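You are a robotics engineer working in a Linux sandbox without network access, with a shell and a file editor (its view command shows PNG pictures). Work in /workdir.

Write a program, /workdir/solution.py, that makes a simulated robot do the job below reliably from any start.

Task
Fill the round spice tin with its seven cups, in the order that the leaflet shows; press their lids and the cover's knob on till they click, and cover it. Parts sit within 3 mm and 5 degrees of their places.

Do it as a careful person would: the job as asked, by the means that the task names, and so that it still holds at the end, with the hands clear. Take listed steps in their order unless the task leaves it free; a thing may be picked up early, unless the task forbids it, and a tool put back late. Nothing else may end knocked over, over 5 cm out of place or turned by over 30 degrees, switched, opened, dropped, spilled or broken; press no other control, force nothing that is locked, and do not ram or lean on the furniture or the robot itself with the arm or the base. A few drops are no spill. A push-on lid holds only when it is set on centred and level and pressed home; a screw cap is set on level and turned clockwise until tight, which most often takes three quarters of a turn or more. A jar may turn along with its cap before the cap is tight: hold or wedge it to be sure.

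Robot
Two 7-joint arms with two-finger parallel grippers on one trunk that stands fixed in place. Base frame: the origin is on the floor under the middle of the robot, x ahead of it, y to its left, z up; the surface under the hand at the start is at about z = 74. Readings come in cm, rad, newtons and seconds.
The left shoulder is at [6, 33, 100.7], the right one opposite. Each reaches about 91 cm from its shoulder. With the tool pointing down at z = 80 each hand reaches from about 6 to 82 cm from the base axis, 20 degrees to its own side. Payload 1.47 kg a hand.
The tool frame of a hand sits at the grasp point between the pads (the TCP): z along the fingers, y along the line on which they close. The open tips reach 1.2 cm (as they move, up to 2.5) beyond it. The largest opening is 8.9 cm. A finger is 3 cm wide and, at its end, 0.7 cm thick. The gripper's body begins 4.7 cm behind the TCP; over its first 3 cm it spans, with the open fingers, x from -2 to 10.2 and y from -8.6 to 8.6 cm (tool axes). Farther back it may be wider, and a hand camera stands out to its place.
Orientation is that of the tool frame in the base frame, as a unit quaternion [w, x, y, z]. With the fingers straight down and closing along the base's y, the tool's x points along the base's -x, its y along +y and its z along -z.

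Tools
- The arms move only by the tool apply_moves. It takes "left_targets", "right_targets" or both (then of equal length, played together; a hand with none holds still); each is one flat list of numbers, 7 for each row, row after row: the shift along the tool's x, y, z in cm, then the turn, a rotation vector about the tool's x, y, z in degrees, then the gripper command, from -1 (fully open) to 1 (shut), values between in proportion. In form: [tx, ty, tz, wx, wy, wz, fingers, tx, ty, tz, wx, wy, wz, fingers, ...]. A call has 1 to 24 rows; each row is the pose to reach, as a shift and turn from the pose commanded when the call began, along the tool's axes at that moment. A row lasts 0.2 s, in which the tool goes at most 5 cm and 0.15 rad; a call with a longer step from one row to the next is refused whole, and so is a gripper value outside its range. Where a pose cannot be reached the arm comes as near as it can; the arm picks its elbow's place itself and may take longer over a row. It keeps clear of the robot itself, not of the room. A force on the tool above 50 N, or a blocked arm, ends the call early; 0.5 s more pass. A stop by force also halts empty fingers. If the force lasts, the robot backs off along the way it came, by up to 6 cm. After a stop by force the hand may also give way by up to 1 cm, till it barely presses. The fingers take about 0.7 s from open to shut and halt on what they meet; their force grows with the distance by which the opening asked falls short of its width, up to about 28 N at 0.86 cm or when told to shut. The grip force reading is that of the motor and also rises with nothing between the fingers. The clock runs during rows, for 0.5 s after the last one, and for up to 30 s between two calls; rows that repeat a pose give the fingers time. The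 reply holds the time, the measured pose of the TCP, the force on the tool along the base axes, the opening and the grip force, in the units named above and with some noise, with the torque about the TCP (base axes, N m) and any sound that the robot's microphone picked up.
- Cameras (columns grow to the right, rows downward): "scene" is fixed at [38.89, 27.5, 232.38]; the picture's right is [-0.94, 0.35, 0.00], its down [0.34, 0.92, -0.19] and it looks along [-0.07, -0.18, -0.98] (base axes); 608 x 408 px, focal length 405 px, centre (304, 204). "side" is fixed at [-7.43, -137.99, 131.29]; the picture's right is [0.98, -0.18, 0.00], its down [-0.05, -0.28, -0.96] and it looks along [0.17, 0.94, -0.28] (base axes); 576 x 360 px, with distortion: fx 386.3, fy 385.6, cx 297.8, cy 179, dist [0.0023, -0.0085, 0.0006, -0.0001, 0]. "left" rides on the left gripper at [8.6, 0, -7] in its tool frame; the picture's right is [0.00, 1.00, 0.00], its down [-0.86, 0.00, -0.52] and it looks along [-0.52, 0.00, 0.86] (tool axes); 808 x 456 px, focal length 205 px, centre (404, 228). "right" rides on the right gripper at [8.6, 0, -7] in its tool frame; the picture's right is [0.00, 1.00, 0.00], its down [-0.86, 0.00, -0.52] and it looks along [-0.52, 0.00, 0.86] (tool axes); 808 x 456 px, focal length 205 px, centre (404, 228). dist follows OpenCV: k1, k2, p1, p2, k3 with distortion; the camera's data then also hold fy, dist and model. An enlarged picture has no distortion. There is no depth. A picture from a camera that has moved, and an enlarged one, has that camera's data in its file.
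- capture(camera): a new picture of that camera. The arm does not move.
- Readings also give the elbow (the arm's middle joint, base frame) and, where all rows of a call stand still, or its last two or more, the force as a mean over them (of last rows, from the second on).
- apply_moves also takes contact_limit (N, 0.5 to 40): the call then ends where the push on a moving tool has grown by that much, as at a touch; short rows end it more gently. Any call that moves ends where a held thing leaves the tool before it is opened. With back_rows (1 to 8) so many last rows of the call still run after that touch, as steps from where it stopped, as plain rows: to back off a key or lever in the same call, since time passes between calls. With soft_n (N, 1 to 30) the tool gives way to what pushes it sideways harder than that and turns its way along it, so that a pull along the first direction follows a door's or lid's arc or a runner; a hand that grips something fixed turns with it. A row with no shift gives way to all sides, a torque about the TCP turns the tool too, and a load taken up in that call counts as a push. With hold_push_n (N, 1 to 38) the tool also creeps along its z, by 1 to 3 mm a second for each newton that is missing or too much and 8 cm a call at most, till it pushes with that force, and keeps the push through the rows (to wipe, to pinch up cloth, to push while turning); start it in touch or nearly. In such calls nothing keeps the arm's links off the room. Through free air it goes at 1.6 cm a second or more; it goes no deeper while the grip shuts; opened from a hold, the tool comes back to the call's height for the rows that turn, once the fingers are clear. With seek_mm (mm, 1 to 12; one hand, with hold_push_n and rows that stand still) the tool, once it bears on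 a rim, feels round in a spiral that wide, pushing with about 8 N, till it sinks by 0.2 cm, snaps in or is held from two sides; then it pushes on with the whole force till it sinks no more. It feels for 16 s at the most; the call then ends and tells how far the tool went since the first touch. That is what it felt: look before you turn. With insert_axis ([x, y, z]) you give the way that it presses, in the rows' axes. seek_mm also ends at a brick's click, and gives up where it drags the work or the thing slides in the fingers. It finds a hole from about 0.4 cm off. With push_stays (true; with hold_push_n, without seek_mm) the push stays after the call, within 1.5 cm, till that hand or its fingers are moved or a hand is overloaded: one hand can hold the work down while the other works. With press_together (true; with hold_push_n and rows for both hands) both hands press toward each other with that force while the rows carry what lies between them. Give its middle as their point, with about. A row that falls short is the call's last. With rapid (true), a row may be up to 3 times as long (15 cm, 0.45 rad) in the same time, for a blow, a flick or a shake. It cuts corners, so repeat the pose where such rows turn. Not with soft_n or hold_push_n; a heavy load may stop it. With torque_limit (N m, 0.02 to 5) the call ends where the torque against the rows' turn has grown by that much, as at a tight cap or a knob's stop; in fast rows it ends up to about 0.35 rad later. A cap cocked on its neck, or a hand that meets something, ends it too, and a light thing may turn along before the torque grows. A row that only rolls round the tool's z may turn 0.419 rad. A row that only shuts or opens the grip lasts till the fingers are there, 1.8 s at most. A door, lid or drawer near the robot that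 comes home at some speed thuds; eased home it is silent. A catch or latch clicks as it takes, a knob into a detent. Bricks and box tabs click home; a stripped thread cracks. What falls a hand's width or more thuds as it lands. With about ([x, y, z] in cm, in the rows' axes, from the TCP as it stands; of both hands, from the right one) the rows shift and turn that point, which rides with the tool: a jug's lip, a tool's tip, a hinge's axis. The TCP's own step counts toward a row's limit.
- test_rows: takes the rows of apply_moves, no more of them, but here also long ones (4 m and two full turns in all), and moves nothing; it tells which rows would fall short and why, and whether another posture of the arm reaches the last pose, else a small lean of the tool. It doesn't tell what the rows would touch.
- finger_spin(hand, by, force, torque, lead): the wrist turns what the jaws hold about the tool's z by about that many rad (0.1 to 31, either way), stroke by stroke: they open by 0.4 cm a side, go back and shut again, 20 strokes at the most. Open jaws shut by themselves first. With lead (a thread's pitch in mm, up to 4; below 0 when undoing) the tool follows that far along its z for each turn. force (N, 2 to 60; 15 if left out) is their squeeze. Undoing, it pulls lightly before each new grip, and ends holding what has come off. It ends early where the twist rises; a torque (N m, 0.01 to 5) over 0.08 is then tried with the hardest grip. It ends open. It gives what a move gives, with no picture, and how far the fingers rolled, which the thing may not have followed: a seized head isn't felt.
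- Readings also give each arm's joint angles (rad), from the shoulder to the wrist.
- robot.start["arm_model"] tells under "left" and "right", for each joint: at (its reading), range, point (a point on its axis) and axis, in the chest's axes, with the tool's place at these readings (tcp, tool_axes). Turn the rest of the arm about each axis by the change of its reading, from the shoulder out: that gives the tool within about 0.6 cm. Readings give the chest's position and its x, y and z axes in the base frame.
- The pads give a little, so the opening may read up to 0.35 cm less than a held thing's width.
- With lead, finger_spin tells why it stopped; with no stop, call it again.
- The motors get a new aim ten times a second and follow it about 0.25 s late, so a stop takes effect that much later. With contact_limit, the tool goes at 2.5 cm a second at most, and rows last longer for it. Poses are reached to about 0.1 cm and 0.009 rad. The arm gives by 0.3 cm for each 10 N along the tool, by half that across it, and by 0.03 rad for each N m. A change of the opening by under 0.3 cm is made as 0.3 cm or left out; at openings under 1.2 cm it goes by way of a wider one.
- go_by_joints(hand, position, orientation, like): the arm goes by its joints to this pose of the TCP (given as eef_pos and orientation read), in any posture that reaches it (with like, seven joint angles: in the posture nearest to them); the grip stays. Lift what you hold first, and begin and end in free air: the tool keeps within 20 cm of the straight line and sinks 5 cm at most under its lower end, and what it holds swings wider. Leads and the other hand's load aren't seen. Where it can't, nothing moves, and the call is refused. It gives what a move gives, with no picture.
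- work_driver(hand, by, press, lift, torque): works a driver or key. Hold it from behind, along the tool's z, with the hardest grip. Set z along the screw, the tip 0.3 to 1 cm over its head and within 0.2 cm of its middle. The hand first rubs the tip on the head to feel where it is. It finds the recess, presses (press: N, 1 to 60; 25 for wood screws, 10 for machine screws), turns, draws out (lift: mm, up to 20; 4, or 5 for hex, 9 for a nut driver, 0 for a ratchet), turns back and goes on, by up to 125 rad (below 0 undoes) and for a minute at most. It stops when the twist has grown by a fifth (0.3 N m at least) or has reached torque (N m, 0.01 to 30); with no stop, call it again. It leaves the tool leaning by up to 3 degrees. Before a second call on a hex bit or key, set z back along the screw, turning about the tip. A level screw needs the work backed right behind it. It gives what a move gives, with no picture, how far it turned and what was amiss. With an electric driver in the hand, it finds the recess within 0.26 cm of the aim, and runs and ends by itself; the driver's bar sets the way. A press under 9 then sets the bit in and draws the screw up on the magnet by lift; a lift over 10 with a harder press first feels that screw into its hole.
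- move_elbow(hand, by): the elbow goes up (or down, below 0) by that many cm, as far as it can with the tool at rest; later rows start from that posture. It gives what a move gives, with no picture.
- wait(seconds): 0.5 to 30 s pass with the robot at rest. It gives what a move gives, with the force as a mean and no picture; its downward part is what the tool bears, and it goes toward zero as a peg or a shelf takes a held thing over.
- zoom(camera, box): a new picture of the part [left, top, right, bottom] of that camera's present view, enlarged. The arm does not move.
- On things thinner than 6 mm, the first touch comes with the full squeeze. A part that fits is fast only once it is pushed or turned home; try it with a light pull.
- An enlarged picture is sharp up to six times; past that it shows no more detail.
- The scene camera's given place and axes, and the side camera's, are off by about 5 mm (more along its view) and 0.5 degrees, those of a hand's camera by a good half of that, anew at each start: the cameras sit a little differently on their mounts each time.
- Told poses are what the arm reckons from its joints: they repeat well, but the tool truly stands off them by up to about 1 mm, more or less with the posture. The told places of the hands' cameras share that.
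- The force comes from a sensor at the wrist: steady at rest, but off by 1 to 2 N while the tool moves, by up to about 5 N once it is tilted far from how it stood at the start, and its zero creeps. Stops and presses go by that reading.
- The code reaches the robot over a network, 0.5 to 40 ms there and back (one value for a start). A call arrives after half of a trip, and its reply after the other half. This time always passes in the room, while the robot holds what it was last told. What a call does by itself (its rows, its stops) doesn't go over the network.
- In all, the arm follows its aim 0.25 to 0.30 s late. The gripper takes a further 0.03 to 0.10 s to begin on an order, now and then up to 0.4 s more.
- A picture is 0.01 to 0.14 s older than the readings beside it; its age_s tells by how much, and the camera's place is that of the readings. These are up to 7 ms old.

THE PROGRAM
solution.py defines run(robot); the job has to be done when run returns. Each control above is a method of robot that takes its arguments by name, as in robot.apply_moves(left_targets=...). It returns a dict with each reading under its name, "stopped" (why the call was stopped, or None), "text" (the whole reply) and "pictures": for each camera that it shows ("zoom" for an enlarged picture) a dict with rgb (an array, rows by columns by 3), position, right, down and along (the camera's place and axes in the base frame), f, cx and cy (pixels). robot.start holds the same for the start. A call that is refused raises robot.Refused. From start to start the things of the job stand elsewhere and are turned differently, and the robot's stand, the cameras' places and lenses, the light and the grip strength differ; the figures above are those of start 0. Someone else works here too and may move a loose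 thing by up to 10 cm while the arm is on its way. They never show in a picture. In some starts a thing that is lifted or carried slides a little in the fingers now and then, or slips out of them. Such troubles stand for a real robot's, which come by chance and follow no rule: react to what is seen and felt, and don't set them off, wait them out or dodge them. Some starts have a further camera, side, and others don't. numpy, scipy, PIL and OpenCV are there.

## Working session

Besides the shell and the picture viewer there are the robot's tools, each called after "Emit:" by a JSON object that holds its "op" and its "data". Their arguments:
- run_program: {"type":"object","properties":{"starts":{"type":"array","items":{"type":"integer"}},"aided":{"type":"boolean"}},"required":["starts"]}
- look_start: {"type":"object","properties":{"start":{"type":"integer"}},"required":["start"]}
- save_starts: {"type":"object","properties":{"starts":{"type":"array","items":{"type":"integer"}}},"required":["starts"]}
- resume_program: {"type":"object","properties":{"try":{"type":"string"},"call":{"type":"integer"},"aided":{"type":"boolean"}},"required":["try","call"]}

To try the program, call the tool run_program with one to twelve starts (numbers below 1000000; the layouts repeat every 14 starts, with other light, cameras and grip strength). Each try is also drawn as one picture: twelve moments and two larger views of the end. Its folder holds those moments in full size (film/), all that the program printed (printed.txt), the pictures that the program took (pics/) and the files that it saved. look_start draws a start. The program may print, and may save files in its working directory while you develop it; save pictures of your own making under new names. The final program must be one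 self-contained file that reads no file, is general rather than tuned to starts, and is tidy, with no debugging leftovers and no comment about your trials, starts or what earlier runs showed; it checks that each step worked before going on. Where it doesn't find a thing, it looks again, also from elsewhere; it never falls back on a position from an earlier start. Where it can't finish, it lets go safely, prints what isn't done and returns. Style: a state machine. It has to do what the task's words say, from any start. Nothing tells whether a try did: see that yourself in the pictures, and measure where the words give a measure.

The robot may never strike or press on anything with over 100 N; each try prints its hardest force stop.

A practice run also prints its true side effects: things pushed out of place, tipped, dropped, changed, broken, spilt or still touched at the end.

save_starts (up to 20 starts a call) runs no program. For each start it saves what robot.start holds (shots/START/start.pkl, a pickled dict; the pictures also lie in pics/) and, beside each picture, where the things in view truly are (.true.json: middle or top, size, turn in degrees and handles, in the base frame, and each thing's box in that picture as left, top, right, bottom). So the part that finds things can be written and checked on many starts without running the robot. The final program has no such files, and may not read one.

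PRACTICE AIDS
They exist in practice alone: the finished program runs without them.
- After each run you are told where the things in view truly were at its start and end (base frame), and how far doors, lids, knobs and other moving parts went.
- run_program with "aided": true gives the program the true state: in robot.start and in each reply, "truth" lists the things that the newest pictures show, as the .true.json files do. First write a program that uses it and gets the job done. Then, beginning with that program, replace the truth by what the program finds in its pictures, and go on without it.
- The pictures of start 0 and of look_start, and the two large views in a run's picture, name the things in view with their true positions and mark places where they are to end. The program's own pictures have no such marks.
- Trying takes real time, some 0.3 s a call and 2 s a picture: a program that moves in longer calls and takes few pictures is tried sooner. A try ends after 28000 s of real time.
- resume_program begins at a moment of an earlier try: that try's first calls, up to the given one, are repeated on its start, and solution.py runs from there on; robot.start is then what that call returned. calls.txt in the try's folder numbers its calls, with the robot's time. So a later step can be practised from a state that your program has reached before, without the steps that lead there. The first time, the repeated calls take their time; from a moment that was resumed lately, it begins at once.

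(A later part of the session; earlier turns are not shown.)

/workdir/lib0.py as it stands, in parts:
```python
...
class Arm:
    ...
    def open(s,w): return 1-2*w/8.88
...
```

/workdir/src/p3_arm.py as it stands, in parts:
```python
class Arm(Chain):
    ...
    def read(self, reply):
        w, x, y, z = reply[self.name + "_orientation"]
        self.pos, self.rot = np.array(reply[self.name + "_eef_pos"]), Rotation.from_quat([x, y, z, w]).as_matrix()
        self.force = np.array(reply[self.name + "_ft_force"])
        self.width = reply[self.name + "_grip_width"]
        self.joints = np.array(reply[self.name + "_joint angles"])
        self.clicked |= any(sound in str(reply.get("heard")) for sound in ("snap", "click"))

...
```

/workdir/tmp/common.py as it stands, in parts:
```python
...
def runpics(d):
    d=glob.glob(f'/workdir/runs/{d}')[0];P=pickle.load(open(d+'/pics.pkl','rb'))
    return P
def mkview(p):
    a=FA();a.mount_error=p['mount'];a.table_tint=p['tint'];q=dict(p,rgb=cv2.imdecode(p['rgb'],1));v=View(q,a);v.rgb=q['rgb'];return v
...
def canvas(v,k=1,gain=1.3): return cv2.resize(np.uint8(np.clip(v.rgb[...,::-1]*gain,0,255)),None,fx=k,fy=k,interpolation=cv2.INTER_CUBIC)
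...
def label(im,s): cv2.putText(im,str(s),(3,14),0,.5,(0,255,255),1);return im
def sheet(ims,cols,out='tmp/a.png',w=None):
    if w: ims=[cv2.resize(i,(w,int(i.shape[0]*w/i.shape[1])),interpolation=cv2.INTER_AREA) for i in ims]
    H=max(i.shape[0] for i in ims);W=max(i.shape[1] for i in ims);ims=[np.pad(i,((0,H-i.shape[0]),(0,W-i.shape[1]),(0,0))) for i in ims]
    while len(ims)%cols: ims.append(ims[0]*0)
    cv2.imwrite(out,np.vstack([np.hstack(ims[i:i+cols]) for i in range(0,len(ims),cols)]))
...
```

```bash
cd /workdir; cat src/p6_plan.py src/p2_chain.py; cat tmp/common.py tmp/e2.py tmp/e3.py
```

```text
# ---------------------------------------------------------------------------------------------
# Planning: which arm takes a thing, at what attitude, and along which way

LEANS = np.array([-32, -25, -18, -12, -6, 0, 6, 12, 18, 25, 32, 40, 48])
ROLLS = np.arange(-140, 141, 7)
DETOURS = ((7, 0), (0, 8), (14, 3), (7, 12), (22, 12))    # how far to draw in toward the shoulder, and to rise

Transfer = namedtuple("Transfer", "arm pick place spot")    # two poses; spot is set if it only goes part of the way


def finger_tip(opening):
    """How far the finger tips reach beyond the TCP; they swing on links."""
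    return np.sqrt(5.5 ** 2 - (opening / 2 - 0.89) ** 2) - 3.0


def gripper_balls(opening):
    """The gripper as balls in the tool's frame: rows of (x, y, z, radius)."""
    half, tip = opening / 2, finger_tip(opening)
    pad = [(x, half + y, tip - z, 0) for x in (-1.5, -0.75, 0, 0.75, 1.5) for y in (0, 0.7) for z in np.arange(0, 4, 0.65)]
    rib = [(x, half + 1.3, tip - z, 0) for x in (-0.75, 0, 0.75) for z in np.arange(0.8, 4, 0.65)]
    knuckle = [(0, half + y, tip - z, r) for y, z, r in ((1.0, 4.8, 1.5), (2.1, 6.3, 1.9), (3.2, 7.8, 2.1))]
    half_hand = np.array(pad + rib + knuckle + [(0, 3, -7.2, 2.7), (-1, 2, -10.5, 4.2)])
    camera_and_wrist = [(8.6, 0, -7, 2.1), (5.5, 0, -7, 1.8), (0, 0, -16, 5.5), (0, 0, -23, 6)]
    return np.vstack([half_hand, half_hand * [1, -1, 1, 1], camera_and_wrist])


def load_balls(thing, grip, lean):
    """The underside of a held thing as balls in the tool's frame; grip is where its foot is in that frame."""
    points = circle(np.zeros(3), BODIES[thing.kind][0][0] * np.array([0.6, 1]), 24).reshape(-1, 3)
    return np.c_[grip + points @ attitude(0, lean), np.zeros(len(points))]


def grasp_poses(hold, foot, yaw, lean):
    """The poses in which the gripper holds a thing whose foot is at this point."""
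    yaw, lean = np.broadcast_arrays(np.atleast_1d(yaw), lean)
    slope = np.maximum(np.sin(np.radians(abs(lean))), 1e-6)
    height = np.clip(hold.floor + 1.5 * slope, hold.low, hold.high)
    along_tip = np.sign(lean) * np.minimum(0, (height - hold.floor) / slope - 1.5)
    rot = attitude(yaw, lean)
    pos = foot + height[:, None] * UP - along_tip[:, None] * rot[..., 0] - finger_tip(hold.width) * rot[..., 2]
    return np.c_[pos, yaw, lean]


def raised(poses, foot):
    """The poses straight above these, at the height at which things are carried."""
    return poses + np.r_[0, 0, CARRY_HEIGHT - foot[2], 0, 0]


def lookout(poses, foot):
    """The raised poses, shifted so that the camera sees past the fingers to what is below."""
    poses = raised(poses, foot)
    poses[..., :2] -= (2 + 0.11 * poses[..., 4:]) * unit(poses[..., 3])
    return poses


class Planner:
    def __init__(self, arms):
        self.arms, self.scene = arms, None

    def other(self, arm):
        return next(other for other in self.arms if other is not arm)

    def clearance(self, arm, poses, joints, balls, ignore=()):
        """For each pose, the gap between the arm and the nearest obstacle or the resting arm."""
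        points = poses[:, None, :3] + balls[:, :3] @ attitude(poses[:, 3], poses[:, 4]).transpose(0, 2, 1)
        _, _, places, axes = arm.forward(joints)
        points = np.concatenate([points, places[:, [5]] + np.array([[-5], [5]]) * axes[:, [5]]], 1)
        radii = np.r_[balls[:, 3], 4.5, 4.5]
        gap = (length(points[..., :2] - self.other(arm).rest_pose[:2]) - radii).min(1) - 13
        return np.minimum(gap, self.scene.clearance(points, radii, ignore)) if self.scene else gap

    def stances(self, arm, thing, foot, hold, room):
        """For each lean, the best pose in which an arm holds a thing at a place, and its merit (-inf for none)."""
        lean, roll = (grid.ravel() for grid in np.meshgrid(LEANS, ROLLS, indexing="ij"))
        poses = grasp_poses(hold, foot, arm.heading(foot) + roll, lean)
        merit = np.full(len(poses), -np.inf)
        tried = np.flatnonzero((arm.reach(poses) < 92) & (abs(roll * lean) < np.where(lean < 0, 4200, 2800)))
        balls, ignore = gripper_balls(hold.width + room), [thing, *self.scene.carried_by(thing)]
        for stage, least in ((poses, 0.15), (lookout(poses, foot), 0.6), (raised(poses, foot), 0.6)):
            if len(tried):
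                joints, reached = arm.solve(stage[tried])
                gap = self.clearance(arm, stage[tried], joints, balls, ignore)
                ease = -0.002 * abs(roll[tried]) - np.maximum([0.9, 0.5] - joints[:, [3, 5]], 0) @ [1, 2]
                if stage is poses:
                    merit[tried] = 2 * np.sqrt(np.clip(gap, 0, 1.5)) + ease
                good = reached & (gap > least)
                merit[tried[~good]], tried = -np.inf, tried[good]
        best = merit.reshape(len(LEANS), -1).argmax(1) + len(ROLLS) * np.arange(len(LEANS))
        return poses[best], merit[best] - 0.015 * abs(LEANS) - 0.2 * (LEANS < 0)

    def press_stance(self, thing):
        """The arm and the pose for pressing on a thing's top with shut fingers."""
        options = [(arm, *self.stances(arm, thing, thing.top, HOLDS["top"], 0)) for arm in self.arms]
        arm, poses, merit = max(options, key=lambda option: (option[2] - 0.03 * abs(LEANS)).max())
        if not np.isfinite(merit).any():
            raise Trouble(f"no clear way to press the {thing.name}")
        return arm, poses[(merit - 0.03 * abs(LEANS)).argmax()]

    def transfer(self, thing, goal):
        """How to take a thing to its goal; if no arm can do that in one go, to a spot on the way."""
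        hold = HOLDS[thing.kind]
        picks = {arm: self.stances(arm, thing, thing.foot, hold, hold.room) for arm in self.arms}
        places = {arm: self.stances(arm, thing, goal, hold, RELEASE_ROOM) for arm in self.arms}
        plan = self.best_pair(thing, goal, picks, places)
        if plan:
            return plan
        for spot in self.spots(thing, picks, places)[:8]:
            plan = self.best_pair(thing, spot, picks, {arm: self.stances(arm, thing, spot, hold, hold.room) for arm in picks})
            if plan:
                return plan._replace(spot=spot)
        raise Trouble(f"no clear way to move the {thing.name}")

    def best_pair(self, thing, goal, picks, places):
        """The best pick and place by one arm. The lean is the same for both, so the thing stays upright."""
        options = [(picks[arm][1][i] + places[arm][1][i], arm, picks[arm][0][i], places[arm][0][i])
                   for arm in picks for i in range(len(LEANS))]
        for merit, arm, pick, place in sorted(options, key=lambda option: -option[0]):
            ends = raised(pick, thing.foot), lookout(place, goal)
            grip = (thing.foot - pick[:3]) @ attitude(*pick[3:])
            if np.isfinite(merit) and self.route(arm, *ends, HOLDS[thing.kind].width, thing, grip) is not None:
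                return Transfer(arm, pick, place, None)
        return None

    def spots(self, thing, picks, places):
        """Free spots of the table for a thing, the best first, given the stances in which each arm can bring
        it and take it on."""
        hold, radius = HOLDS[thing.kind], BODIES[thing.kind][0][0]
        spots = level_grid([30, -40], [84, 60], 2.5, TABLE).reshape(-1, 3)
        room = np.minimum(self.scene.bare[self.scene.cells(spots)] - 2,
                          self.scene.clearance(spots[:, None] + 0.5 * UP, np.zeros(1), [thing])) - radius
        spots, room = spots[room > 1.2], room[room > 1.2]
        brought, taken = np.zeros((2, len(spots)), bool)
        for arm in self.arms:
            for lean, brings, takes in zip(LEANS, np.isfinite(picks[arm][1]), np.isfinite(places[arm][1])):
                if brings or takes and 0 <= lean < 20:
                    poses = grasp_poses(hold, spots, arm.heading(spots) - 0.4 * arm.side * lean, lean)
                    reached = (arm.solve(raised(poses, spots[0]))[1] & (arm.reach(spots) > 34 + 0.5 * lean)
                               & (arm.side * spots[:, 1] > -12))
                    brought, taken = brought | reached & brings, taken | reached & takes
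        stretch = np.max([arm.reach(spots) for arm in self.arms], 0)
        merit = 100 * taken + 5 * np.minimum(room, 4) - 0.5 * np.maximum(stretch, 55) - 0.1 * length(spots - thing.foot)
        return spots[brought][np.argsort(-merit[brought])]

    def route(self, arm, start, goal, opening, held=None, grip=None):
        """Close-set poses from a start to a goal, clear of everything, or None. A cup is kept upright."""
        ends = np.array([start, goal], float)
        balls = gripper_balls(opening) if held is None else np.vstack([gripper_balls(opening), load_balls(held, grip, start[4])])
        ignore = [held, *self.scene.carried_by(held)] if held else []
        ways = [[]]
        for share in (1,) if held and held.kind in ("cup", "cover") else (1, 0.5):
            for back, up in DETOURS:
                vias = ends * [1, 1, 1, 1, share] + np.c_[-back * unit(arm.heading(ends)), [[up, 0, 0]] * 2]
                ways += [vias[:1], vias[1:], vias]
        for vias in ways:
            poses = arm.sweep([ends[0], *vias, ends[1]])
            joints, reached = arm.solve(poses)
            if reached[1:].all() and (abs(np.diff(joints, axis=0)) < 0.9).all():
                gap = self.clearance(arm, poses, joints, balls, ignore)
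                if gap.min() > min(1.2, gap[0], gap[-1]) - 0.1:
                    return poses
        return None

# ---------------------------------------------------------------------------------------------
# The arms

class Chain:
    """The kinematics of one arm. Its postures keep the elbow turned in, away from what is beside the robot."""

    def __init__(self, start, side):
        model = start["arm_model"][side]
        origin, chest = np.array(start["chest position"]), np.array(start["chest axes"])
        self.side = 1 if side == "left" else -1
        self.rest = np.array(model["at"])
        self.limits = np.array(model["range"]) + [0.12, -0.12]
        self.points = origin + np.array(model["point"]) @ chest
        self.axes = np.array(model["axis"]) @ chest
        self.axes /= length(self.axes)[:, None]
        self.tcp = origin + np.array(model["tcp"]) @ chest
        self.tool = (np.array(model["tool_axes"]) @ chest).T
        self.shoulder = self.points[1]

    def heading(self, point):
        return bearing(np.asarray(point)[..., :2] - self.shoulder[:2])

    def reach(self, point):
        return length(np.asarray(point)[..., :2] - self.shoulder[:2])

    def forward(self, joints):
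        """For rows of joint angles: the TCP, the tool's axes, and each joint's point and axis."""
        count = len(joints)
        rot, shift = np.tile(np.eye(3), (count, 1, 1)), np.zeros((count, 3))
        points, axes = np.zeros((2, count, 7, 3))
        for i in range(7):
            points[:, i], axes[:, i] = rot @ self.points[i] + shift, rot @ self.axes[i]
            turn = Rotation.from_rotvec(axes[:, i] * (joints[:, [i]] - self.rest[i])).as_matrix()
            rot = turn @ rot
            shift = np.einsum("nij,nj->ni", turn, shift - points[:, i]) + points[:, i]
        return rot @ self.tcp + shift, rot @ self.tool, points, axes

    def solve(self, poses):
        """For rows of poses (x, y, z, yaw, lean): the joint angles, and whether they reach the pose with ease."""
        poses = np.atleast_2d(poses)
        pos, rot = poses[:, :3], attitude(poses[:, 3], poses[:, 4])
        heading = self.heading(pos)
        joints = np.tile([-1.5, -0.55, 1.6, 1.6, 0.5, 1.0, 0.0], (len(poses), 1))
        joints[:, 0] -= self.side * np.radians(heading)
        joints[:, 6] += self.side * np.radians(wrap(poses[:, 3] - heading))
        jac = np.zeros((len(poses), 14, 7))
        for _ in range(24):
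            tcp, tool, points, axes = self.forward(joints)
            miss = np.c_[(pos - tcp) / 50, Rotation.from_matrix(rot @ tool.transpose(0, 2, 1)).as_rotvec()]
            jac[:, :6] = np.concatenate([np.cross(axes, tcp[:, None] - points) / 50, axes], 2).transpose(0, 2, 1)
            swivel = 0.02 * (0.45 * self.side - axes[:, 3, 2])
            jac[:, 6, :3] = 0.02 * np.cross(axes[:, :3], axes[:, [3]])[..., 2]
            excess = np.clip(joints, *(self.limits + [0.15, -0.15]).T) - joints
            weight = 0.03 * (excess != 0) + [0, 0, 0, 0, 0.004, 0, 0]
            excess[:, 4] = -joints[:, 4]
            jac[:, 7:] = weight[:, None] * np.eye(7)
            gradient = np.einsum("nij,ni->nj", jac, np.c_[miss, swivel, weight * excess])
            step = np.linalg.solve(jac.transpose(0, 2, 1) @ jac + 1e-4 * np.eye(7), gradient[..., None])[..., 0]
            joints += step / np.maximum(1, length(step) / 0.4)[:, None]
            flipped = joints[:, 5] < 0
            joints[flipped, 4:] = joints[flipped, 4:] * [1, -1, 1] + [np.pi, 0, np.pi]
            joints[:, 4], joints[:, 6] = wrap(joints[:, 4], 2 * np.pi), wrap(joints[:, 6], 2 * np.pi)
        within = ((joints > self.limits[:, 0]) & (joints < self.limits[:, 1])).all(1)
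        return joints, within & (length(miss) < 0.004) & (joints[:, 3] > 0.55) & (joints[:, 5] > 0.15)

    def sweep(self, poses):
        """Close-set poses through the given ones, swinging round the shoulder; the wrist rolls within its range."""
        poses = np.array(poses, float)
        heading = self.heading(poses)
        polar = np.c_[heading, self.reach(poses), poses[:, 2], wrap(poses[:, 3] - heading), poses[:, 4]]
        legs = [polar[:1]]
        for a, b in zip(polar, polar[1:]):
            count = int(length((b - a) / [2.5, 2.5, 2.5, 10, 5])) + 1
            legs.append(np.linspace(a, b, count + 1)[1:])
        heading, reach, z, roll, lean = np.vstack(legs).T
        return np.c_[self.shoulder[:2] + reach[:, None] * unit(heading), z, heading + roll, lean]

    def stages(self, poses, joints):
        """The poses to stop at so that moves by the joints keep the tool on the path and level."""
        rot = attitude(poses[:, 3], poses[:, 4])
        stops = [0]
        while stops[-1] < len(poses) - 1:
            first = stops[-1]
            for last in range(len(poses) - 1, first, -1):
                tcp, tool, _, _ = self.forward(np.linspace(joints[first], joints[last], 9))
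                fine = np.linspace(first, last, 60)
                path = np.column_stack([np.interp(fine, np.arange(len(poses)), v) for v in np.c_[poses[:, :3], rot[:, 2]].T])
                stray = np.maximum(length(tcp[:, None] - path[:, :3]) / 1.5, length(tool[:, None, 2] - path[:, 3:]) / 0.06)
                if stray.min(1).max() < 1:
                    break
            stops.append(last)
        return stops[1:]

import pickle,glob,time,sys,os
import numpy as np
np.set_printoptions(precision=2,suppress=True,linewidth=190)
for f in sorted(glob.glob('/workdir/src/p*.py')): exec(compile(open(f).read(),f,'exec'))
TRUTH=pickle.load(open('/workdir/data/truth.pkl','rb'))
class FakeRobot:
    def __init__(s,st): s.start=pickle.load(open(f'/workdir/shots/{st}/start.pkl','rb'))
def load(st,name='survey'):
    rb=FakeRobot(st%14);arms={n:Arm(rb,n) for n in ('left','right')}
    pics=pickle.load(open(f'/workdir/data/{name}{st}.pkl','rb'))
    views=[View(p,arms[p['arm']]) for p in pics]
    for v,p in zip(views,pics): v.rgb=p['rgb']
    return arms,views
def tabletint(arms,views):
    G=level_grid([32,-40],[80,40],.5,TABLE)
    for a in arms.values():
        a.table_tint=np.median(np.vstack([v.sample(G,v.tints)[v.shows(G)] for v in views if v.arm is a]),0)
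def tname(n): return 'lid' if 'lid' in n else 'knob' if 'knob' in n else 'cover' if 'cover' in n else n.split()[0]
def loadscene(st):
    arms,views=load(st);tabletint(arms,views[:10])
    for n,e in pickle.load(open(f'data/cal{st}.pkl','rb')).items(): arms[n].mount_error=e
    things=[Thing(k,n,at_height(xy,TABLE)) for k,n,xy in pickle.load(open(f'data/things{st}.pkl','rb'))]
    return arms,views,Scene(things,views[:10])
def drawscene(sc):
    H=(sc.room<=0).sum(0);im=cv2.applyColorMap(np.uint8(H*23),cv2.COLORMAP_JET);im[H==0]=60;im[(H==0)&(sc.bare==0)]=110
    im=cv2.resize(im,None,fx=2,fy=2,interpolation=0)
    for t in sc.things:
        p=(t.xy-WORK_AREA[0])/sc.CELL*2;cv2.circle(im,(int(p[1]),int(p[0])),int(BODIES[t.kind][0][0]/sc.CELL*2),(255,255,255),1)
    return im[::-1,::-1].copy()
class FA:
    pass
def runpics(d):
    d=glob.glob(f'/workdir/runs/{d}')[0];P=pickle.load(open(d+'/pics.pkl','rb'))
    return P
def mkview(p):
    a=FA();a.mount_error=p['mount'];a.table_tint=p['tint'];q=dict(p,rgb=cv2.imdecode(p['rgb'],1));v=View(q,a);v.rgb=q['rgb'];return v
def mkscene(p):
    T=[Thing(k,n,f.copy(),None,fa,y) for k,n,f,b,fa,y in p['things']]
    for t,x in zip(T,p['things']): t.base=None if x[3] is None else T[x[3]]
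    sc=Scene.__new__(Scene);sc.things=T;sc.tin,sc.cover=sc.named('tin'),sc.named('cover');return sc
def canvas(v,k=1,gain=1.3): return cv2.resize(np.uint8(np.clip(v.rgb[...,::-1]*gain,0,255)),None,fx=k,fy=k,interpolation=cv2.INTER_CUBIC)
def dots(im,px,col,k=1):
    for u,w in px:
        if abs(u)<5000 and abs(w)<5000: cv2.circle(im,(int((u+.5)*k*8-4),int((w+.5)*k*8-4)),8,col,-1,cv2.LINE_AA,3)
def drawfit(im,v,foot,rings,k=1,band=.2):
    cov=[(foot+r.height*UP,r.radius) for r in rings]
    for r in rings:
        dots(im,v.project(circle(foot+r.height*UP,r.radius,24)),(0,255,0),k);dots(im,v.edge(foot+r.height*UP,r,band,cov),(0,0,255),k)
def label(im,s): cv2.putText(im,str(s),(3,14),0,.5,(0,255,255),1);return im
def sheet(ims,cols,out='tmp/a.png',w=None):
    if w: ims=[cv2.resize(i,(w,int(i.shape[0]*w/i.shape[1])),interpolation=cv2.INTER_AREA) for i in ims]
    H=max(i.shape[0] for i in ims);W=max(i.shape[1] for i in ims);ims=[np.pad(i,((0,H-i.shape[0]),(0,W-i.shape[1]),(0,0))) for i in ims]
    while len(ims)%cols: ims.append(ims[0]*0)
    cv2.imwrite(out,np.vstack([np.hstack(ims[i:i+cols]) for i in range(0,len(ims),cols)]))
def truefoot(p,t):
    c=[x for x in p['truth'] or [] if tname(x['name'])==t.name]
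    if not c: return None
    x=min(c,key=lambda x:length(np.array(x['centre'][:2])-t.xy));return np.r_[x['centre'][:2],x['foot_top_z'][0]]
exec(open('tmp/common.py').read())
ims=[]
for d,calls in (('013_start0',(295,300,301,430)),('013_start5',(88,)),('013_start9',None)):
    P=runpics(d)
    if calls is None: calls=[p['call'] for p in P if p['state']=='aim' and p['things'][p['thing']][0]=='lid'][:4]
    for p in P:
        if p['call'] not in calls: continue
        v=mkview(p);sc=mkscene(p);im=canvas(v);t=sc.things[p['thing']];b=sc.things[p['base']]
        if p['state']=='aim' and p['box'][1]==0: t=b;foot=t.foot
        elif p['state']=='aim': foot=p['pos']+p['rot']@p['grip']
        else: foot=t.foot
        print(p['call'],t.name,foot,truefoot(p,Thing(t.kind,t.name,foot)),v.standing(foot,OUTLINES[t.kind],(.8,.35,.2)),v.fit(foot,OUTLINES[t.kind],firmness=3))
        drawfit(im,v,foot,OUTLINES[t.kind],band=.45)
        ims.append(label(im,(p['call'],p['state'],p['lean'])))
sheet(ims,3,w=640)
exec(open('tmp/common.py').read())
def polar(v,c,r0,r1,H=160):
    rr=np.linspace(r0,r1,H);a0=bearing((v.told_place-c)[:2]);ang=a0+np.arange(-180,180,1.5)
    pts=c+rr[:,None,None]*at_height(unit(ang),0.)
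    im=np.uint8(np.clip(v.sample(pts,v.rgb.astype(np.float32))[...,::-1]*1.5,0,255)).copy()
    for r in np.arange(np.ceil(r0*10),r1*10)/10:
        y=int(round((r-r0)/(r1-r0)*(H-1)));cv2.line(im,(0,y),(8 if round(r*10)%5 else 20,y),(0,255,0),1)
    return im
ims=[]
for d in ('013_start0','013_start9'):
    P=runpics(d);seen=set()
    for p in P:
        if p['state']=='aim' and p['box'][1]>0 and p['things'][p['thing']][0]=='lid':
            v=mkview(p);sc=mkscene(p)
            for t in sc.things[:7]:
                if not v.shows(circle(t.foot+4*UP,2.3,12)).all() or t.name in seen or length(t.xy-sc.things[p['base']].xy)>6.5 or (t.foot-p['pos'])@p['rot'][:,0]<0:continue
                f,sh,ex=v.standing(truefoot(p,t),[Ring(2.18,4.0,0)],(.2,.12));seen.add(t.name)
                ims.append(label(polar(v,f+4*UP,1.8,2.6),(t.name,round(float(ex),2))))
    n=0
    for p in P:
        if p['things'][p['thing'] or 0][0]=='lid' and p['state'] in('look','grasp') and n<4:
            v=mkview(p);t=mkscene(p).things[p['thing']];f,sh,ex=v.standing(t.foot,[Ring(1.99,.9,1)],(.2,.12));n+=1
            ims.append(label(polar(v,f+.9*UP,1.6,3.4),(p['state'],round(float(ex),2))))
sheet(ims,6)
```

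```bash
cd /workdir; cat > tmp/e4.py <<'E'
exec(open('tmp/common.py').read())
P=runpics('013_start9');ims=[]
n=0
for p in P:
    if p['thing'] is None or p['things'][p['thing']][0]!='lid': continue
    print(p['call'],p['state'],p['box'],p['lean'],p['f'],cv2.imdecode(p['rgb'],1).shape)
    if n<6:
        v=mkview(p);ims.append(label(canvas(v),(p['call'],p['state'],p['lean'])));n+=1
sheet(ims,2)
E
python3 tmp/e4.py
```

```text
413 look [107, 0, 701, 335] 6.0 278.4 (456, 808, 3)
417 grasp [244, 140, 564, 320] 6.0 516.8 (456, 808, 3)
423 aim [107, 0, 701, 335] 6.0 278.4 (456, 808, 3)
424 aim [244, 140, 564, 320] 6.0 516.8 (456, 808, 3)
515 survey [167, 0, 641, 268] 0.0 348.2 (456, 808, 3)
517 survey [167, 0, 641, 268] 0.0 348.2 (456, 808, 3)
520 survey [167, 0, 641, 268] 10.0 348.2 (456, 808, 3)
523 survey [167, 0, 641, 268] 20.0 348.2 (456, 808, 3)
525 survey [167, 0, 641, 268] 28.0 348.2 (456, 808, 3)
527 survey [167, 0, 641, 268] 0.0 348.2 (456, 808, 3)
529 survey [167, 0, 641, 268] 0.0 348.2 (456, 808, 3)
536 survey [167, 0, 641, 268] 0.0 348.2 (456, 808, 3)
538 survey [167, 0, 641, 268] 0.0 348.2 (456, 808, 3)
541 survey [167, 0, 641, 268] 10.0 348.2 (456, 808, 3)
544 survey [167, 0, 641, 268] 20.0 348.2 (456, 808, 3)
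546 survey [167, 0, 641, 268] 28.0 348.2 (456, 808, 3)
548 survey [167, 0, 641, 268] 0.0 348.2 (456, 808, 3)
550 survey [167, 0, 641, 268] 0.0 348.2 (456, 808, 3)
558 look [107, 0, 701, 335] 6.0 278.4 (456, 808, 3)
562 grasp [244, 140, 564, 320] 6.0 516.8 (456, 808, 3)
568 aim [107, 0, 701, 335] 6.0 278.4 (456, 808, 3)
569 aim [244, 140, 564, 320] 6.0 516.8 (456, 808, 3)
662 survey [167, 0, 641, 268] 0.0 348.2 (456, 808, 3)
664 survey [167, 0, 641, 268] 0.0 348.2 (456, 808, 3)
667 survey [167, 0, 641, 268] 10.0 348.2 (456, 808, 3)
670 survey [167, 0, 641, 268] 20.0 348.2 (456, 808, 3)
672 survey [167, 0, 641, 268] 28.0 348.2 (456, 808, 3)
674 survey [167, 0, 641, 268] 0.0 348.2 (456, 808, 3)
676 survey [167, 0, 641, 268] 0.0 348.2 (456, 808, 3)
682 survey [167, 0, 641, 268] 0.0 348.2 (456, 808, 3)
684 survey [167, 0, 641, 268] 0.0 348.2 (456, 808, 3)
687 survey [167, 0, 641, 268] 10.0 348.2 (456, 808, 3)
690 survey [167, 0, 641, 268] 20.0 348.2 (456, 808, 3)
692 survey [167, 0, 641, 268] 28.0 348.2 (456, 808, 3)
694 survey [167, 0, 641, 268] 0.0 348.2 (456, 808, 3)
696 survey [167, 0, 641, 268] 0.0 348.2 (456, 808, 3)
704 look [107, 0, 701, 335] 6.0 278.4 (456, 808, 3)
708 grasp [244, 140, 564, 320] 6.0 516.8 (456, 808, 3)
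714 aim [107, 0, 701, 335] 6.0 278.4 (456, 808, 3)
715 aim [244, 140, 564, 320] 6.0 516.8 (456, 808, 3)
807 survey [167, 0, 641, 268] 0.0 348.2 (456, 808, 3)
809 survey [167, 0, 641, 268] 0.0 348.2 (456, 808, 3)
812 survey [167, 0, 641, 268] 10.0 348.2 (456, 808, 3)
815 survey [167, 0, 641, 268] 20.0 348.2 (456, 808, 3)
817 survey [167, 0, 641, 268] 28.0 348.2 (456, 808, 3)
819 survey [167, 0, 641, 268] 0.0 348.2 (456, 808, 3)
821 survey [167, 0, 641, 268] 0.0 348.2 (456, 808, 3)
827 survey [167, 0, 641, 268] 0.0 348.2 (456, 808, 3)
829 survey [167, 0, 641, 268] 0.0 348.2 (456, 808, 3)
832 survey [167, 0, 641, 268] 10.0 348.2 (456, 808, 3)
835 survey [167, 0, 641, 268] 20.0 348.2 (456, 808, 3)
837 survey [167, 0, 641, 268] 28.0 348.2 (456, 808, 3)
839 survey [167, 0, 641, 268] 0.0 348.2 (456, 808, 3)
841 survey [167, 0, 641, 268] 0.0 348.2 (456, 808, 3)
844 look [107, 0, 701, 335] 12.0 278.4 (456, 808, 3)
848 grasp [244, 140, 564, 320] 12.0 516.8 (456, 808, 3)
854 aim [107, 0, 701, 335] 12.0 278.4 (456, 808, 3)
855 aim [244, 140, 564, 320] 12.0 516.8 (456, 808, 3)
916 check [107, 0, 701, 335] 12.0 278.4 (456, 808, 3)
924 press [107, 0, 701, 335] 0.0 278.4 (456, 808, 3)
937 check [107, 0, 701, 335] 0.0 278.4 (456, 808, 3)
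939 look [107, 0, 701, 335] 6.0 278.4 (456, 808, 3)
943 grasp [244, 140, 564, 320] 6.0 516.8 (456, 808, 3)
949 aim [107, 0, 701, 335] 6.0 278.4 (456, 808, 3)
950 aim [244, 140, 564, 320] 6.0 516.8 (456, 808, 3)
959 check [107, 0, 701, 335] 6.0 278.4 (456, 808, 3)
961 press [107, 0, 701, 335] 0.0 278.4 (456, 808, 3)
976 check [107, 0, 701, 335] 0.0 278.4 (456, 808, 3)
978 look [107, 0, 701, 335] 0.0 278.4 (456, 808, 3)
982 grasp [244, 140, 564, 320] 0.0 516.8 (456, 808, 3)
987 aim [107, 0, 701, 335] 0.0 278.4 (456, 808, 3)
988 aim [244, 140, 564, 320] 0.0 516.8 (456, 808, 3)
1082 survey [167, 0, 641, 268] 0.0 348.2 (456, 808, 3)
1084 survey [167, 0, 641, 268] 0.0 348.2 (456, 808, 3)
1087 survey [167, 0, 641, 268] 10.0 348.2 (456, 808, 3)
1090 survey [167, 0, 641, 268] 20.0 348.2 (456, 808, 3)
1092 survey [167, 0, 641, 268] 28.0 348.2 (456, 808, 3)
1094 survey [167, 0, 641, 268] 0.0 348.2 (456, 808, 3)
1096 survey [167, 0, 641, 268] 0.0 348.2 (456, 808, 3)
1103 survey [167, 0, 641, 268] 0.0 348.2 (456, 808, 3)
1105 survey [167, 0, 641, 268] 0.0 348.2 (456, 808, 3)
1108 survey [167, 0, 641, 268] 10.0 348.2 (456, 808, 3)
1111 survey [167, 0, 641, 268] 20.0 348.2 (456, 808, 3)
1113 survey [167, 0, 641, 268] 28.0 348.2 (456, 808, 3)
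1115 survey [167, 0, 641, 268] 0.0 348.2 (456, 808, 3)
1117 survey [167, 0, 641, 268] 0.0 348.2 (456, 808, 3)
1125 look [107, 0, 701, 335] 0.0 278.4 (456, 808, 3)
1129 grasp [244, 140, 564, 320] 0.0 516.8 (456, 808, 3)
1134 aim [107, 0, 701, 335] 0.0 278.4 (456, 808, 3)
1135 aim [244, 140, 564, 320] 0.0 516.8 (456, 808, 3)
```

View /workdir/tmp/a.png

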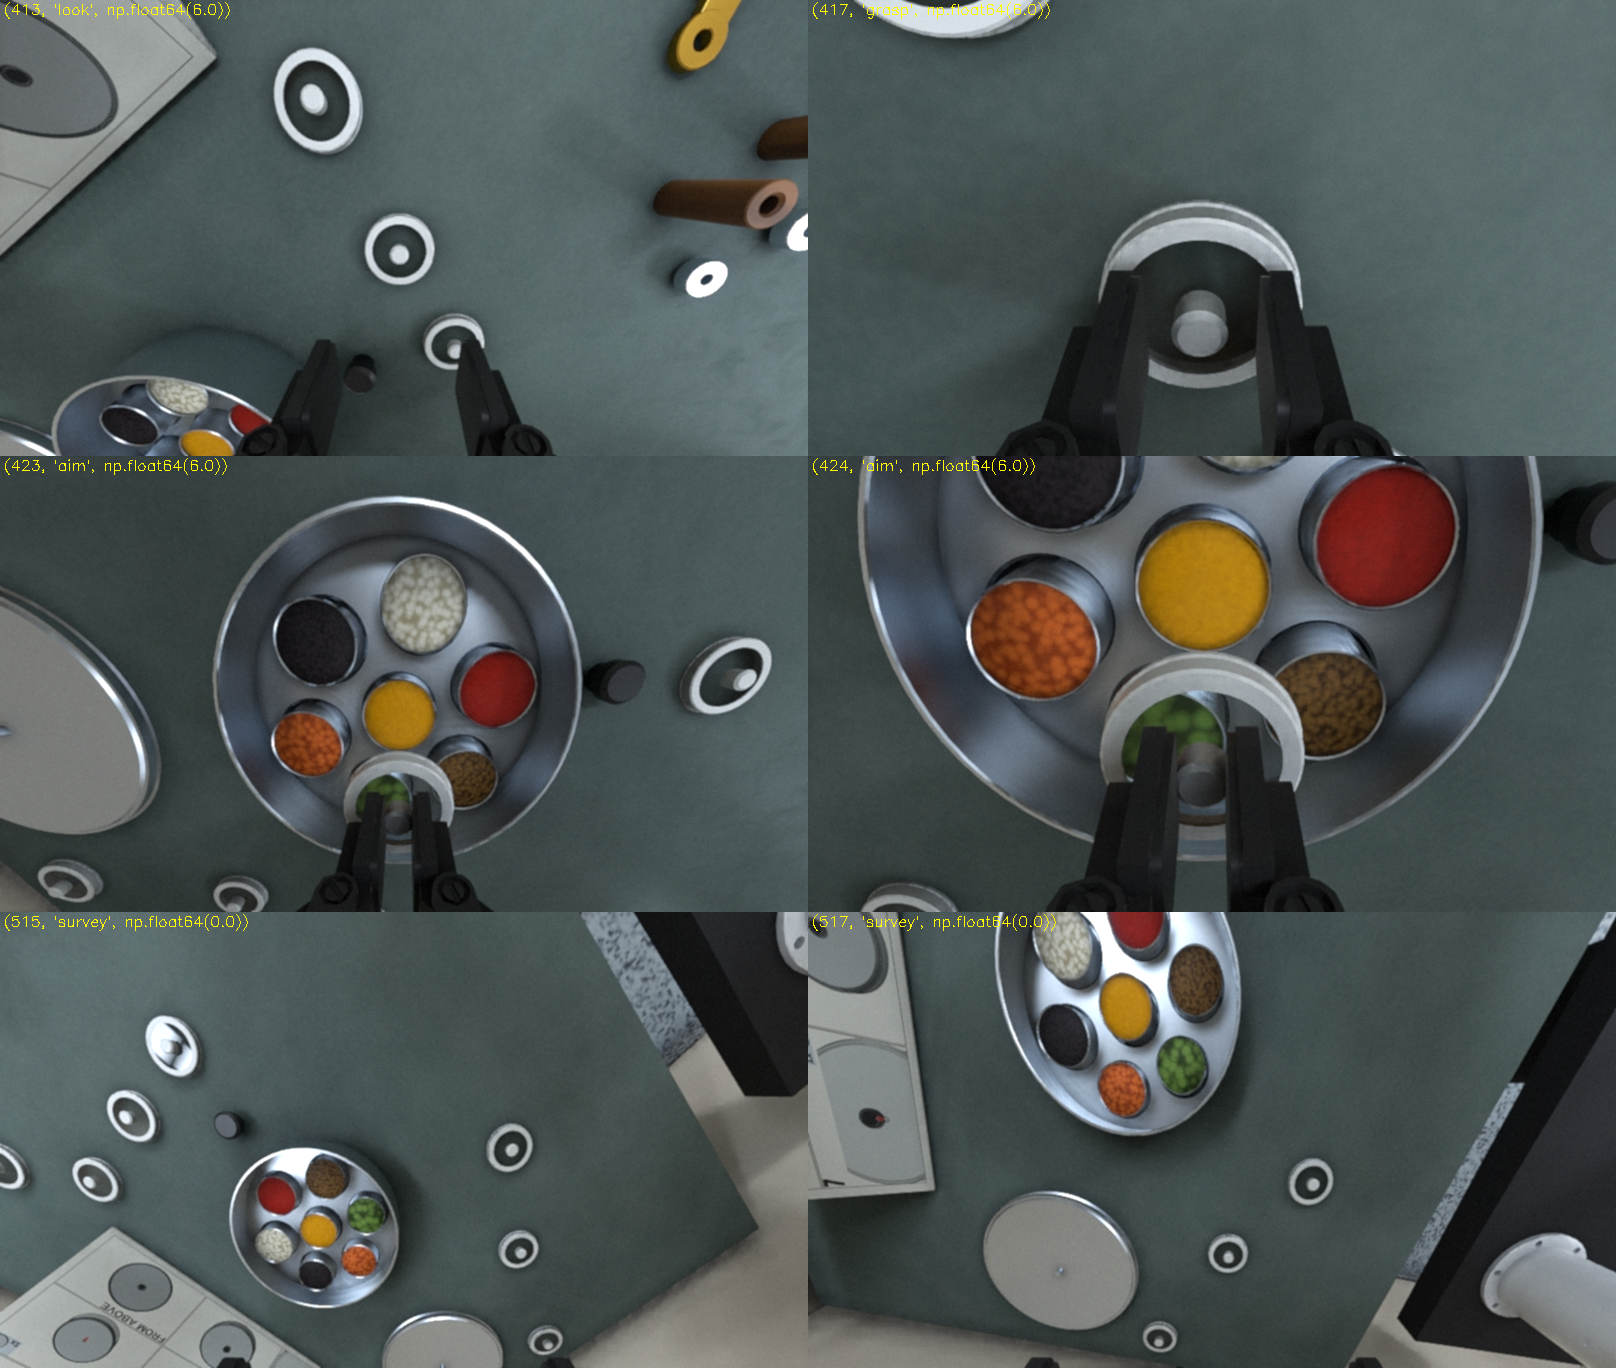

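```bash
cd /workdir; ls runs | tail -5; awk '$1>=949 && $1<=977 || $1>=854 && $1<=916' runs/013_start9/log.txt | grep -v miss | cut -c1-150
```

```text
012_start5
013_start0
013_start3
013_start5
013_start9
854 zoom right [107, 0, 701, 335]
855 zoom right [244, 140, 564, 320]
856 1196.6 apply r [61.58, 14.06, 87.32] f [-0.2, -0.3, -0.3] tq [0.03, -0.03, -0.02] w 1.29 q    
857 1200.1 apply r [61.61, 13.99, 82.84] f [0.0, 0.3, -0.3] tq [-0.06, 0.0, -0.02] w 1.29 q    
858 1200.8 apply r [61.62, 14.0, 82.73] f [0.2, 0.3, -0.6] tq [-0.02, 0.03, -0.02] w 1.29 q    
859 1202.5 apply r [61.61, 13.99, 82.24] f [0.4, 0.5, 0.4] tq [-0.06, 0.05, -0.01] w 1.29 q  stopped in row 6 (right hand): the force on the tool chan
860 1203.7 apply r [61.61, 13.98, 82.23] f [0.3, 0.5, 0.3] tq [-0.05, 0.04, -0.02] w 1.29 q  stopped in row 3 (right hand): the force on the tool chan
861 1204.7 apply r [61.59, 13.99, 82.67] f [0.2, -0.3, -0.2] tq [0.03, 0.02, 0.0] w 1.29 q    
862 1205.4 apply r [61.72, 14.04, 82.67] f [0.1, 0.0, -0.3] tq [-0.01, 0.01, 0.0] w 1.29 q    
863 1207.4 apply r [61.75, 14.06, 82.23] f [0.2, 0.0, 0.3] tq [0.02, 0.03, 0.0] w 1.29 q  stopped in row 8 (right hand): the force on the tool changed
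864 1208.8 apply r [61.75, 14.07, 82.23] f [-0.1, 0.2, 0.4] tq [-0.03, 0.01, -0.01] w 1.29 q  stopped in row 4 (right hand): the force on the tool cha
865 1209.5 apply r [61.71, 14.04, 82.71] f [0.0, 0.0, -0.6] tq [0.0, -0.01, -0.01] w 1.29 q    
866 1210.2 apply r [61.59, 14.16, 82.7] f [0.3, 0.3, -0.3] tq [-0.03, 0.04, 0.01] w 1.29 q    
867 1212.3 apply r [61.64, 14.14, 82.2] f [0.3, 0.1, 0.2] tq [-0.04, 0.05, -0.01] w 1.29 q  stopped in row 8 (right hand): the force on the tool chang
868 1213.5 apply r [61.65, 14.16, 82.19] f [-0.1, 0.0, 0.2] tq [-0.05, -0.01, -0.01] w 1.29 q  stopped in row 4 (right hand): the force on the tool ch
869 1214.3 apply r [61.63, 14.14, 82.71] f [-0.2, 0.0, -0.4] tq [0.0, -0.03, 0.0] w 1.29 q    
870 1215.0 apply r [61.52, 14.08, 82.69] f [0.2, 0.1, -0.1] tq [-0.02, 0.04, 0.0] w 1.29 q    
871 1217.0 apply r [61.51, 14.15, 82.2] f [0.3, 0.0, 0.3] tq [-0.04, 0.05, -0.01] w 1.29 q  stopped in row 8 (right hand): the force on the tool chang
872 1218.4 apply r [61.52, 14.15, 82.17] f [0.1, 0.3, 0.6] tq [-0.07, 0.01, -0.02] w 1.25 q  stopped in row 4 (right hand): the force on the tool chan
873 1219.3 apply r [61.51, 14.15, 82.72] f [0.2, 0.3, -0.2] tq [-0.05, 0.02, -0.01] w 1.25 q    
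874 1220.0 apply r [61.46, 14.02, 82.77] f [0.3, -0.1, -0.1] tq [0.01, 0.05, 0.0] w 1.25 q    
875 1222.1 apply r [61.47, 13.98, 82.14] f [0.1, 0.2, 0.4] tq [-0.03, -0.01, -0.01] w 1.25 q  stopped in row 8 (right hand): the force on the tool cha
876 1223.5 apply r [61.47, 13.98, 82.13] f [0.1, 0.0, 0.6] tq [-0.04, 0.02, 0.0] w 1.25 q  stopped in row 4 (right hand): the force on the tool change
877 1224.2 apply r [61.46, 13.98, 82.73] f [0.1, 0.1, -0.1] tq [-0.03, 0.04, -0.01] w 1.25 q    
878 1224.9 apply r [61.54, 13.93, 82.68] f [0.1, 0.1, -0.3] tq [-0.03, 0.02, -0.01] w 1.25 q    
879 1226.7 apply r [61.53, 13.97, 82.19] f [0.2, 0.3, 0.1] tq [-0.03, 0.04, -0.01] w 1.25 q  stopped in row 6 (right hand): the force on the tool chan
880 1228.0 apply r [61.5, 14.01, 82.14] f [0.3, 0.5, -0.3] tq [-0.09, 0.05, 0.0] w 1.25 q  stopped in row 4 (right hand): the force on the tool change
881 1228.7 apply r [61.51, 13.96, 82.76] f [0.0, -0.1, -0.4] tq [0.01, 0.01, 0.0] w 1.25 q    
882 1229.4 apply r [61.69, 13.8, 82.72] f [0.0, -0.1, -0.4] tq [0.02, 0.0, 0.01] w 1.25 q    
883 1231.6 apply r [61.72, 13.86, 82.25] f [0.3, -0.1, 0.5] tq [-0.04, 0.06, -0.01] w 1.25 q  stopped in row 8 (right hand): the force on the tool cha
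884 1232.9 apply r [61.73, 13.87, 82.25] f [0.3, 0.1, 0.5] tq [-0.04, 0.05, -0.01] w 1.25 q  stopped in row 4 (right hand): the force on the tool chan
885 1233.6 apply r [61.67, 13.94, 82.61] f [0.3, 0.4, -0.3] tq [-0.06, 0.04, -0.01] w 1.25 q    
886 1234.3 apply r [61.89, 13.91, 82.65] f [0.3, 0.3, -0.3] tq [-0.05, 0.04, -0.02] w 1.25 q    
887 1236.3 apply r [61.77, 14.02, 82.2] f [0.2, -0.2, 0.6] tq [-0.03, 0.02, 0.01] w 1.25 q  stopped in row 8 (right hand): the force on the tool chang
888 1237.7 apply r [61.82, 14.04, 82.19] f [0.1, 0.5, 0.6] tq [-0.02, 0.02, -0.02] w 1.25 q  stopped in row 4 (right hand): the force on the tool chan
889 1238.4 apply r [61.76, 14.03, 82.7] f [0.0, 0.2, -0.2] tq [-0.03, 0.01, -0.02] w 1.25 q    
890 1239.1 apply r [61.83, 14.1, 82.72] f [0.1, 0.1, -0.4] tq [-0.01, 0.02, 0.0] w 1.25 q    
891 1241.3 apply r [61.84, 14.11, 82.17] f [0.4, 0.0, 0.2] tq [-0.05, 0.05, -0.01] w 1.25 q  stopped in row 8 (right hand): the force on the tool chan
892 1242.5 apply r [61.84, 14.12, 82.17] f [0.2, -0.2, 0.3] tq [-0.03, 0.01, 0.0] w 1.25 q  stopped in row 4 (right hand): the force on the tool chang
893 1243.3 apply r [61.83, 14.14, 82.66] f [0.3, 0.4, -0.3] tq [-0.06, 0.05, -0.01] w 1.25 q    
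894 1244.0 apply r [61.71, 14.28, 82.68] f [-0.1, 0.3, -0.3] tq [-0.05, 0.01, -0.04] w 1.25 q    
895 1246.1 apply r [61.73, 14.22, 82.18] f [0.5, 0.1, 0.4] tq [-0.04, 0.06, 0.0] w 1.25 q  stopped in row 8 (right hand): the force on the tool change
896 1247.4 apply r [61.71, 14.24, 82.18] f [-0.2, -0.2, 0.5] tq [-0.04, 0.02, -0.01] w 1.25 q  stopped in row 4 (right hand): the force on the tool ch
897 1248.1 apply r [61.72, 14.23, 82.67] f [0.3, 0.1, -0.5] tq [-0.02, 0.06, 0.0] w 1.25 q    
898 1248.8 apply r [61.62, 14.25, 82.69] f [0.6, 0.1, -0.2] tq [-0.02, 0.1, 0.0] w 1.25 q    
899 1250.8 apply r [61.64, 14.29, 82.18] f [0.3, 0.5, 0.5] tq [-0.07, 0.04, -0.02] w 1.25 q  stopped in row 7 (right hand): the force on the tool chan
900 1252.0 apply r [61.64, 14.28, 82.18] f [0.3, 0.2, 0.3] tq [-0.03, 0.05, 0.0] w 1.25 q  stopped in row 3 (right hand): the force on the tool change
901 1252.8 apply r [61.67, 14.27, 82.7] f [0.0, 0.2, -0.6] tq [-0.03, 0.0, -0.02] w 1.25 q    
902 1253.5 apply r [61.41, 14.19, 82.67] f [0.2, 0.3, -0.5] tq [-0.05, 0.03, -0.01] w 1.25 q    
903 1255.5 apply r [61.45, 14.24, 82.17] f [0.1, 0.6, 0.6] tq [-0.09, 0.01, -0.01] w 1.25 q  stopped in row 8 (right hand): the force on the tool chan
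904 1256.7 apply r [61.42, 14.2, 82.14] f [0.7, 0.1, 0.4] tq [-0.09, 0.05, 0.0] w 1.25 q  stopped in row 3 (right hand): the force on the tool changed
905 1257.6 apply r [61.46, 14.18, 82.75] f [0.5, 0.3, -0.4] tq [-0.05, 0.06, 0.0] w 1.25 q    
906 1258.3 apply r [61.42, 14.19, 82.7] f [0.2, 0.3, -0.2] tq [-0.05, 0.02, 0.0] w 1.25 q    
907 1260.5 apply r [61.35, 14.17, 82.09] f [0.2, 0.1, -0.3] tq [-0.06, 0.04, -0.01] w 1.25 q  stopped in row 8 (right hand): the force on the tool cha
908 1261.7 apply r [61.38, 14.19, 82.07] f [0.3, 0.4, 0.1] tq [-0.1, 0.02, -0.01] w 1.25 q  stopped in row 4 (right hand): the force on the tool chang
909 1262.5 apply r [61.35, 14.18, 82.73] f [0.4, 0.4, -0.4] tq [-0.05, 0.06, 0.0] w 1.25 q    
910 1263.2 apply r [61.33, 14.05, 82.7] f [0.0, 0.4, -0.5] tq [-0.06, 0.0, -0.01] w 1.25 q    
911 1265.7 apply r [61.31, 14.06, 81.84] f [0.1, 0.1, -0.3] tq [-0.07, 0.08, -0.02] w 1.25 q  stopped in row 10 (right hand): the force on the tool ch
912 1267.2 apply r [61.36, 14.08, 81.79] f [0.0, 0.2, 0.8] tq [-0.04, 0.03, -0.01] w 1.25 q  stopped in row 5 (right hand): the force on the tool chan
913 1268.4 apply r [61.37, 14.07, 81.79] f [0.2, 0.1, -0.2] tq [-0.01, 0.03, -0.01] w 1.83 q    
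914 1269.5 apply r [61.32, 13.94, 87.21] f [0.2, 0.5, -0.5] tq [-0.06, 0.02, -0.02] w 1.83 q    
915 1270.5 apply r [58.64, 11.74, 87.31] f [-0.3, 0.3, -0.6] tq [-0.05, -0.02, -0.03] w 1.83 q    
916 zoom right [107, 0, 701, 335]
949 zoom left [107, 0, 701, 335]
950 zoom left [244, 140, 564, 320]
951 1323.3 apply l [66.87, 16.79, 87.22] f [-0.2, 0.2, 0.7] tq [-0.03, -0.02, 0.01] w 1.25 q    
952 1326.8 apply l [66.84, 16.8, 82.98] f [-0.6, 0.2, 0.4] tq [-0.05, -0.08, 0.02] w 1.25 q    
953 1327.6 apply l [66.86, 16.79, 82.84] f [-0.3, 0.7, 0.7] tq [-0.1, -0.04, 0.01] w 1.25 q    
954 1329.7 apply l [66.85, 16.84, 82.12] f [0.0, 0.3, 1.3] tq [-0.06, 0.0, 0.01] w 1.25 q  stopped in row 8 (left hand): the force on the tool changed
955 1330.9 apply l [66.83, 16.83, 82.12] f [0.2, 0.2, 1.2] tq [-0.02, 0.05, 0.01] w 1.25 q  stopped in row 3 (left hand): the force on the tool change
956 1332.2 apply l [66.83, 16.83, 82.12] f [0.0, 0.2, 0.7] tq [-0.04, 0.02, 0.01] w 1.83 q    
957 1333.3 apply l [66.75, 16.78, 87.3] f [-0.1, 0.2, 0.6] tq [-0.06, 0.02, 0.01] w 1.83 q    
958 1334.2 apply l [64.02, 17.71, 87.2] f [0.2, 0.0, 0.9] tq [-0.02, 0.04, 0.01] w 1.83 q    
959 zoom left [107, 0, 701, 335]
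960 1336.1 go_by l [64.89, 17.62, 85.96] f [-0.1, 0.8, 0.9] tq [-0.16, -0.02, 0.03] w 1.83 q [-2.3 -0.7  2.3  1.5  0.6  1.1 -0.3]   
961 zoom left [107, 0, 701, 335]
962 1337.9 apply l [66.78, 17.08, 85.92] f [0.0, 0.4, 0.6] tq [-0.08, 0.0, 0.01] w 0.0 q    
963 1340.7 apply l [66.81, 17.07, 82.98] f [0.3, 0.1, 0.8] tq [-0.03, 0.04, 0.01] w 0.0 q    
964 1342.0 apply l [66.81, 17.08, 82.99] f [0.4, 0.1, 0.7] tq [-0.03, 0.06, 0.01] w 0.0 q    
965 1344.4 apply l [66.8, 17.08, 82.26] f [-0.1, 0.0, 1.2] tq [-0.01, 0.01, 0.01] w 0.0 q  stopped in row 9 (left hand): the force on the tool changed
966 1345.6 apply l [66.82, 17.08, 82.26] f [-0.3, 0.3, 1.0] tq [-0.06, -0.01, 0.01] w 0.0 q  stopped in row 4 (left hand): the force on the tool chang
967 1346.9 apply l [66.87, 17.1, 82.25] f [-1.9, 0.6, 5.1] tq [-0.06, -0.01, 0.02] w 0.0 q    
968 1348.5 apply l [66.88, 17.12, 82.23] f [-2.0, 0.5, 9.2] tq [-0.09, 0.04, 0.02] w 0.0 q    
969 1350.0 apply l [66.9, 17.11, 82.22] f [-2.2, 0.8, 13.1] tq [-0.05, 0.05, 0.01] w 0.0 q    
970 1351.5 apply l [66.92, 17.12, 82.21] f [-2.9, 0.8, 17.0] tq [-0.08, 0.02, 0.01] w 0.0 q    
971 1353.1 apply l [66.92, 17.12, 82.2] f [-2.2, 0.6, 19.5] tq [-0.08, 0.06, 0.01] w 0.0 q    
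972 1354.6 apply l [66.91, 17.12, 82.07] f [-3.6, 0.2, 22.7] tq [0.02, 0.11, 0.01] w 0.0 q   snap 
973 1356.5 apply l [66.76, 17.14, 82.4] f [0.0, 0.0, 0.6] tq [-0.02, 0.01, 0.01] w 0.0 q    
974 1357.8 apply l [66.79, 17.14, 87.24] f [0.1, 0.3, 0.5] tq [-0.05, 0.02, 0.02] w 0.0 q    
975 1358.8 apply l [64.84, 17.64, 85.86] f [0.4, 0.5, 0.5] tq [-0.09, 0.04, 0.02] w 4.02 q    
976 zoom left [107, 0, 701, 335]
977 1362.1 go_by l [54.24, -7.02, 87.0] f [0.3, 0.3, 0.6] tq [-0.09, 0.05, 0.01] w 4.02 q [-1.9 -0.8  2.4  1.4  0.6  1.2 -0.3]   
```

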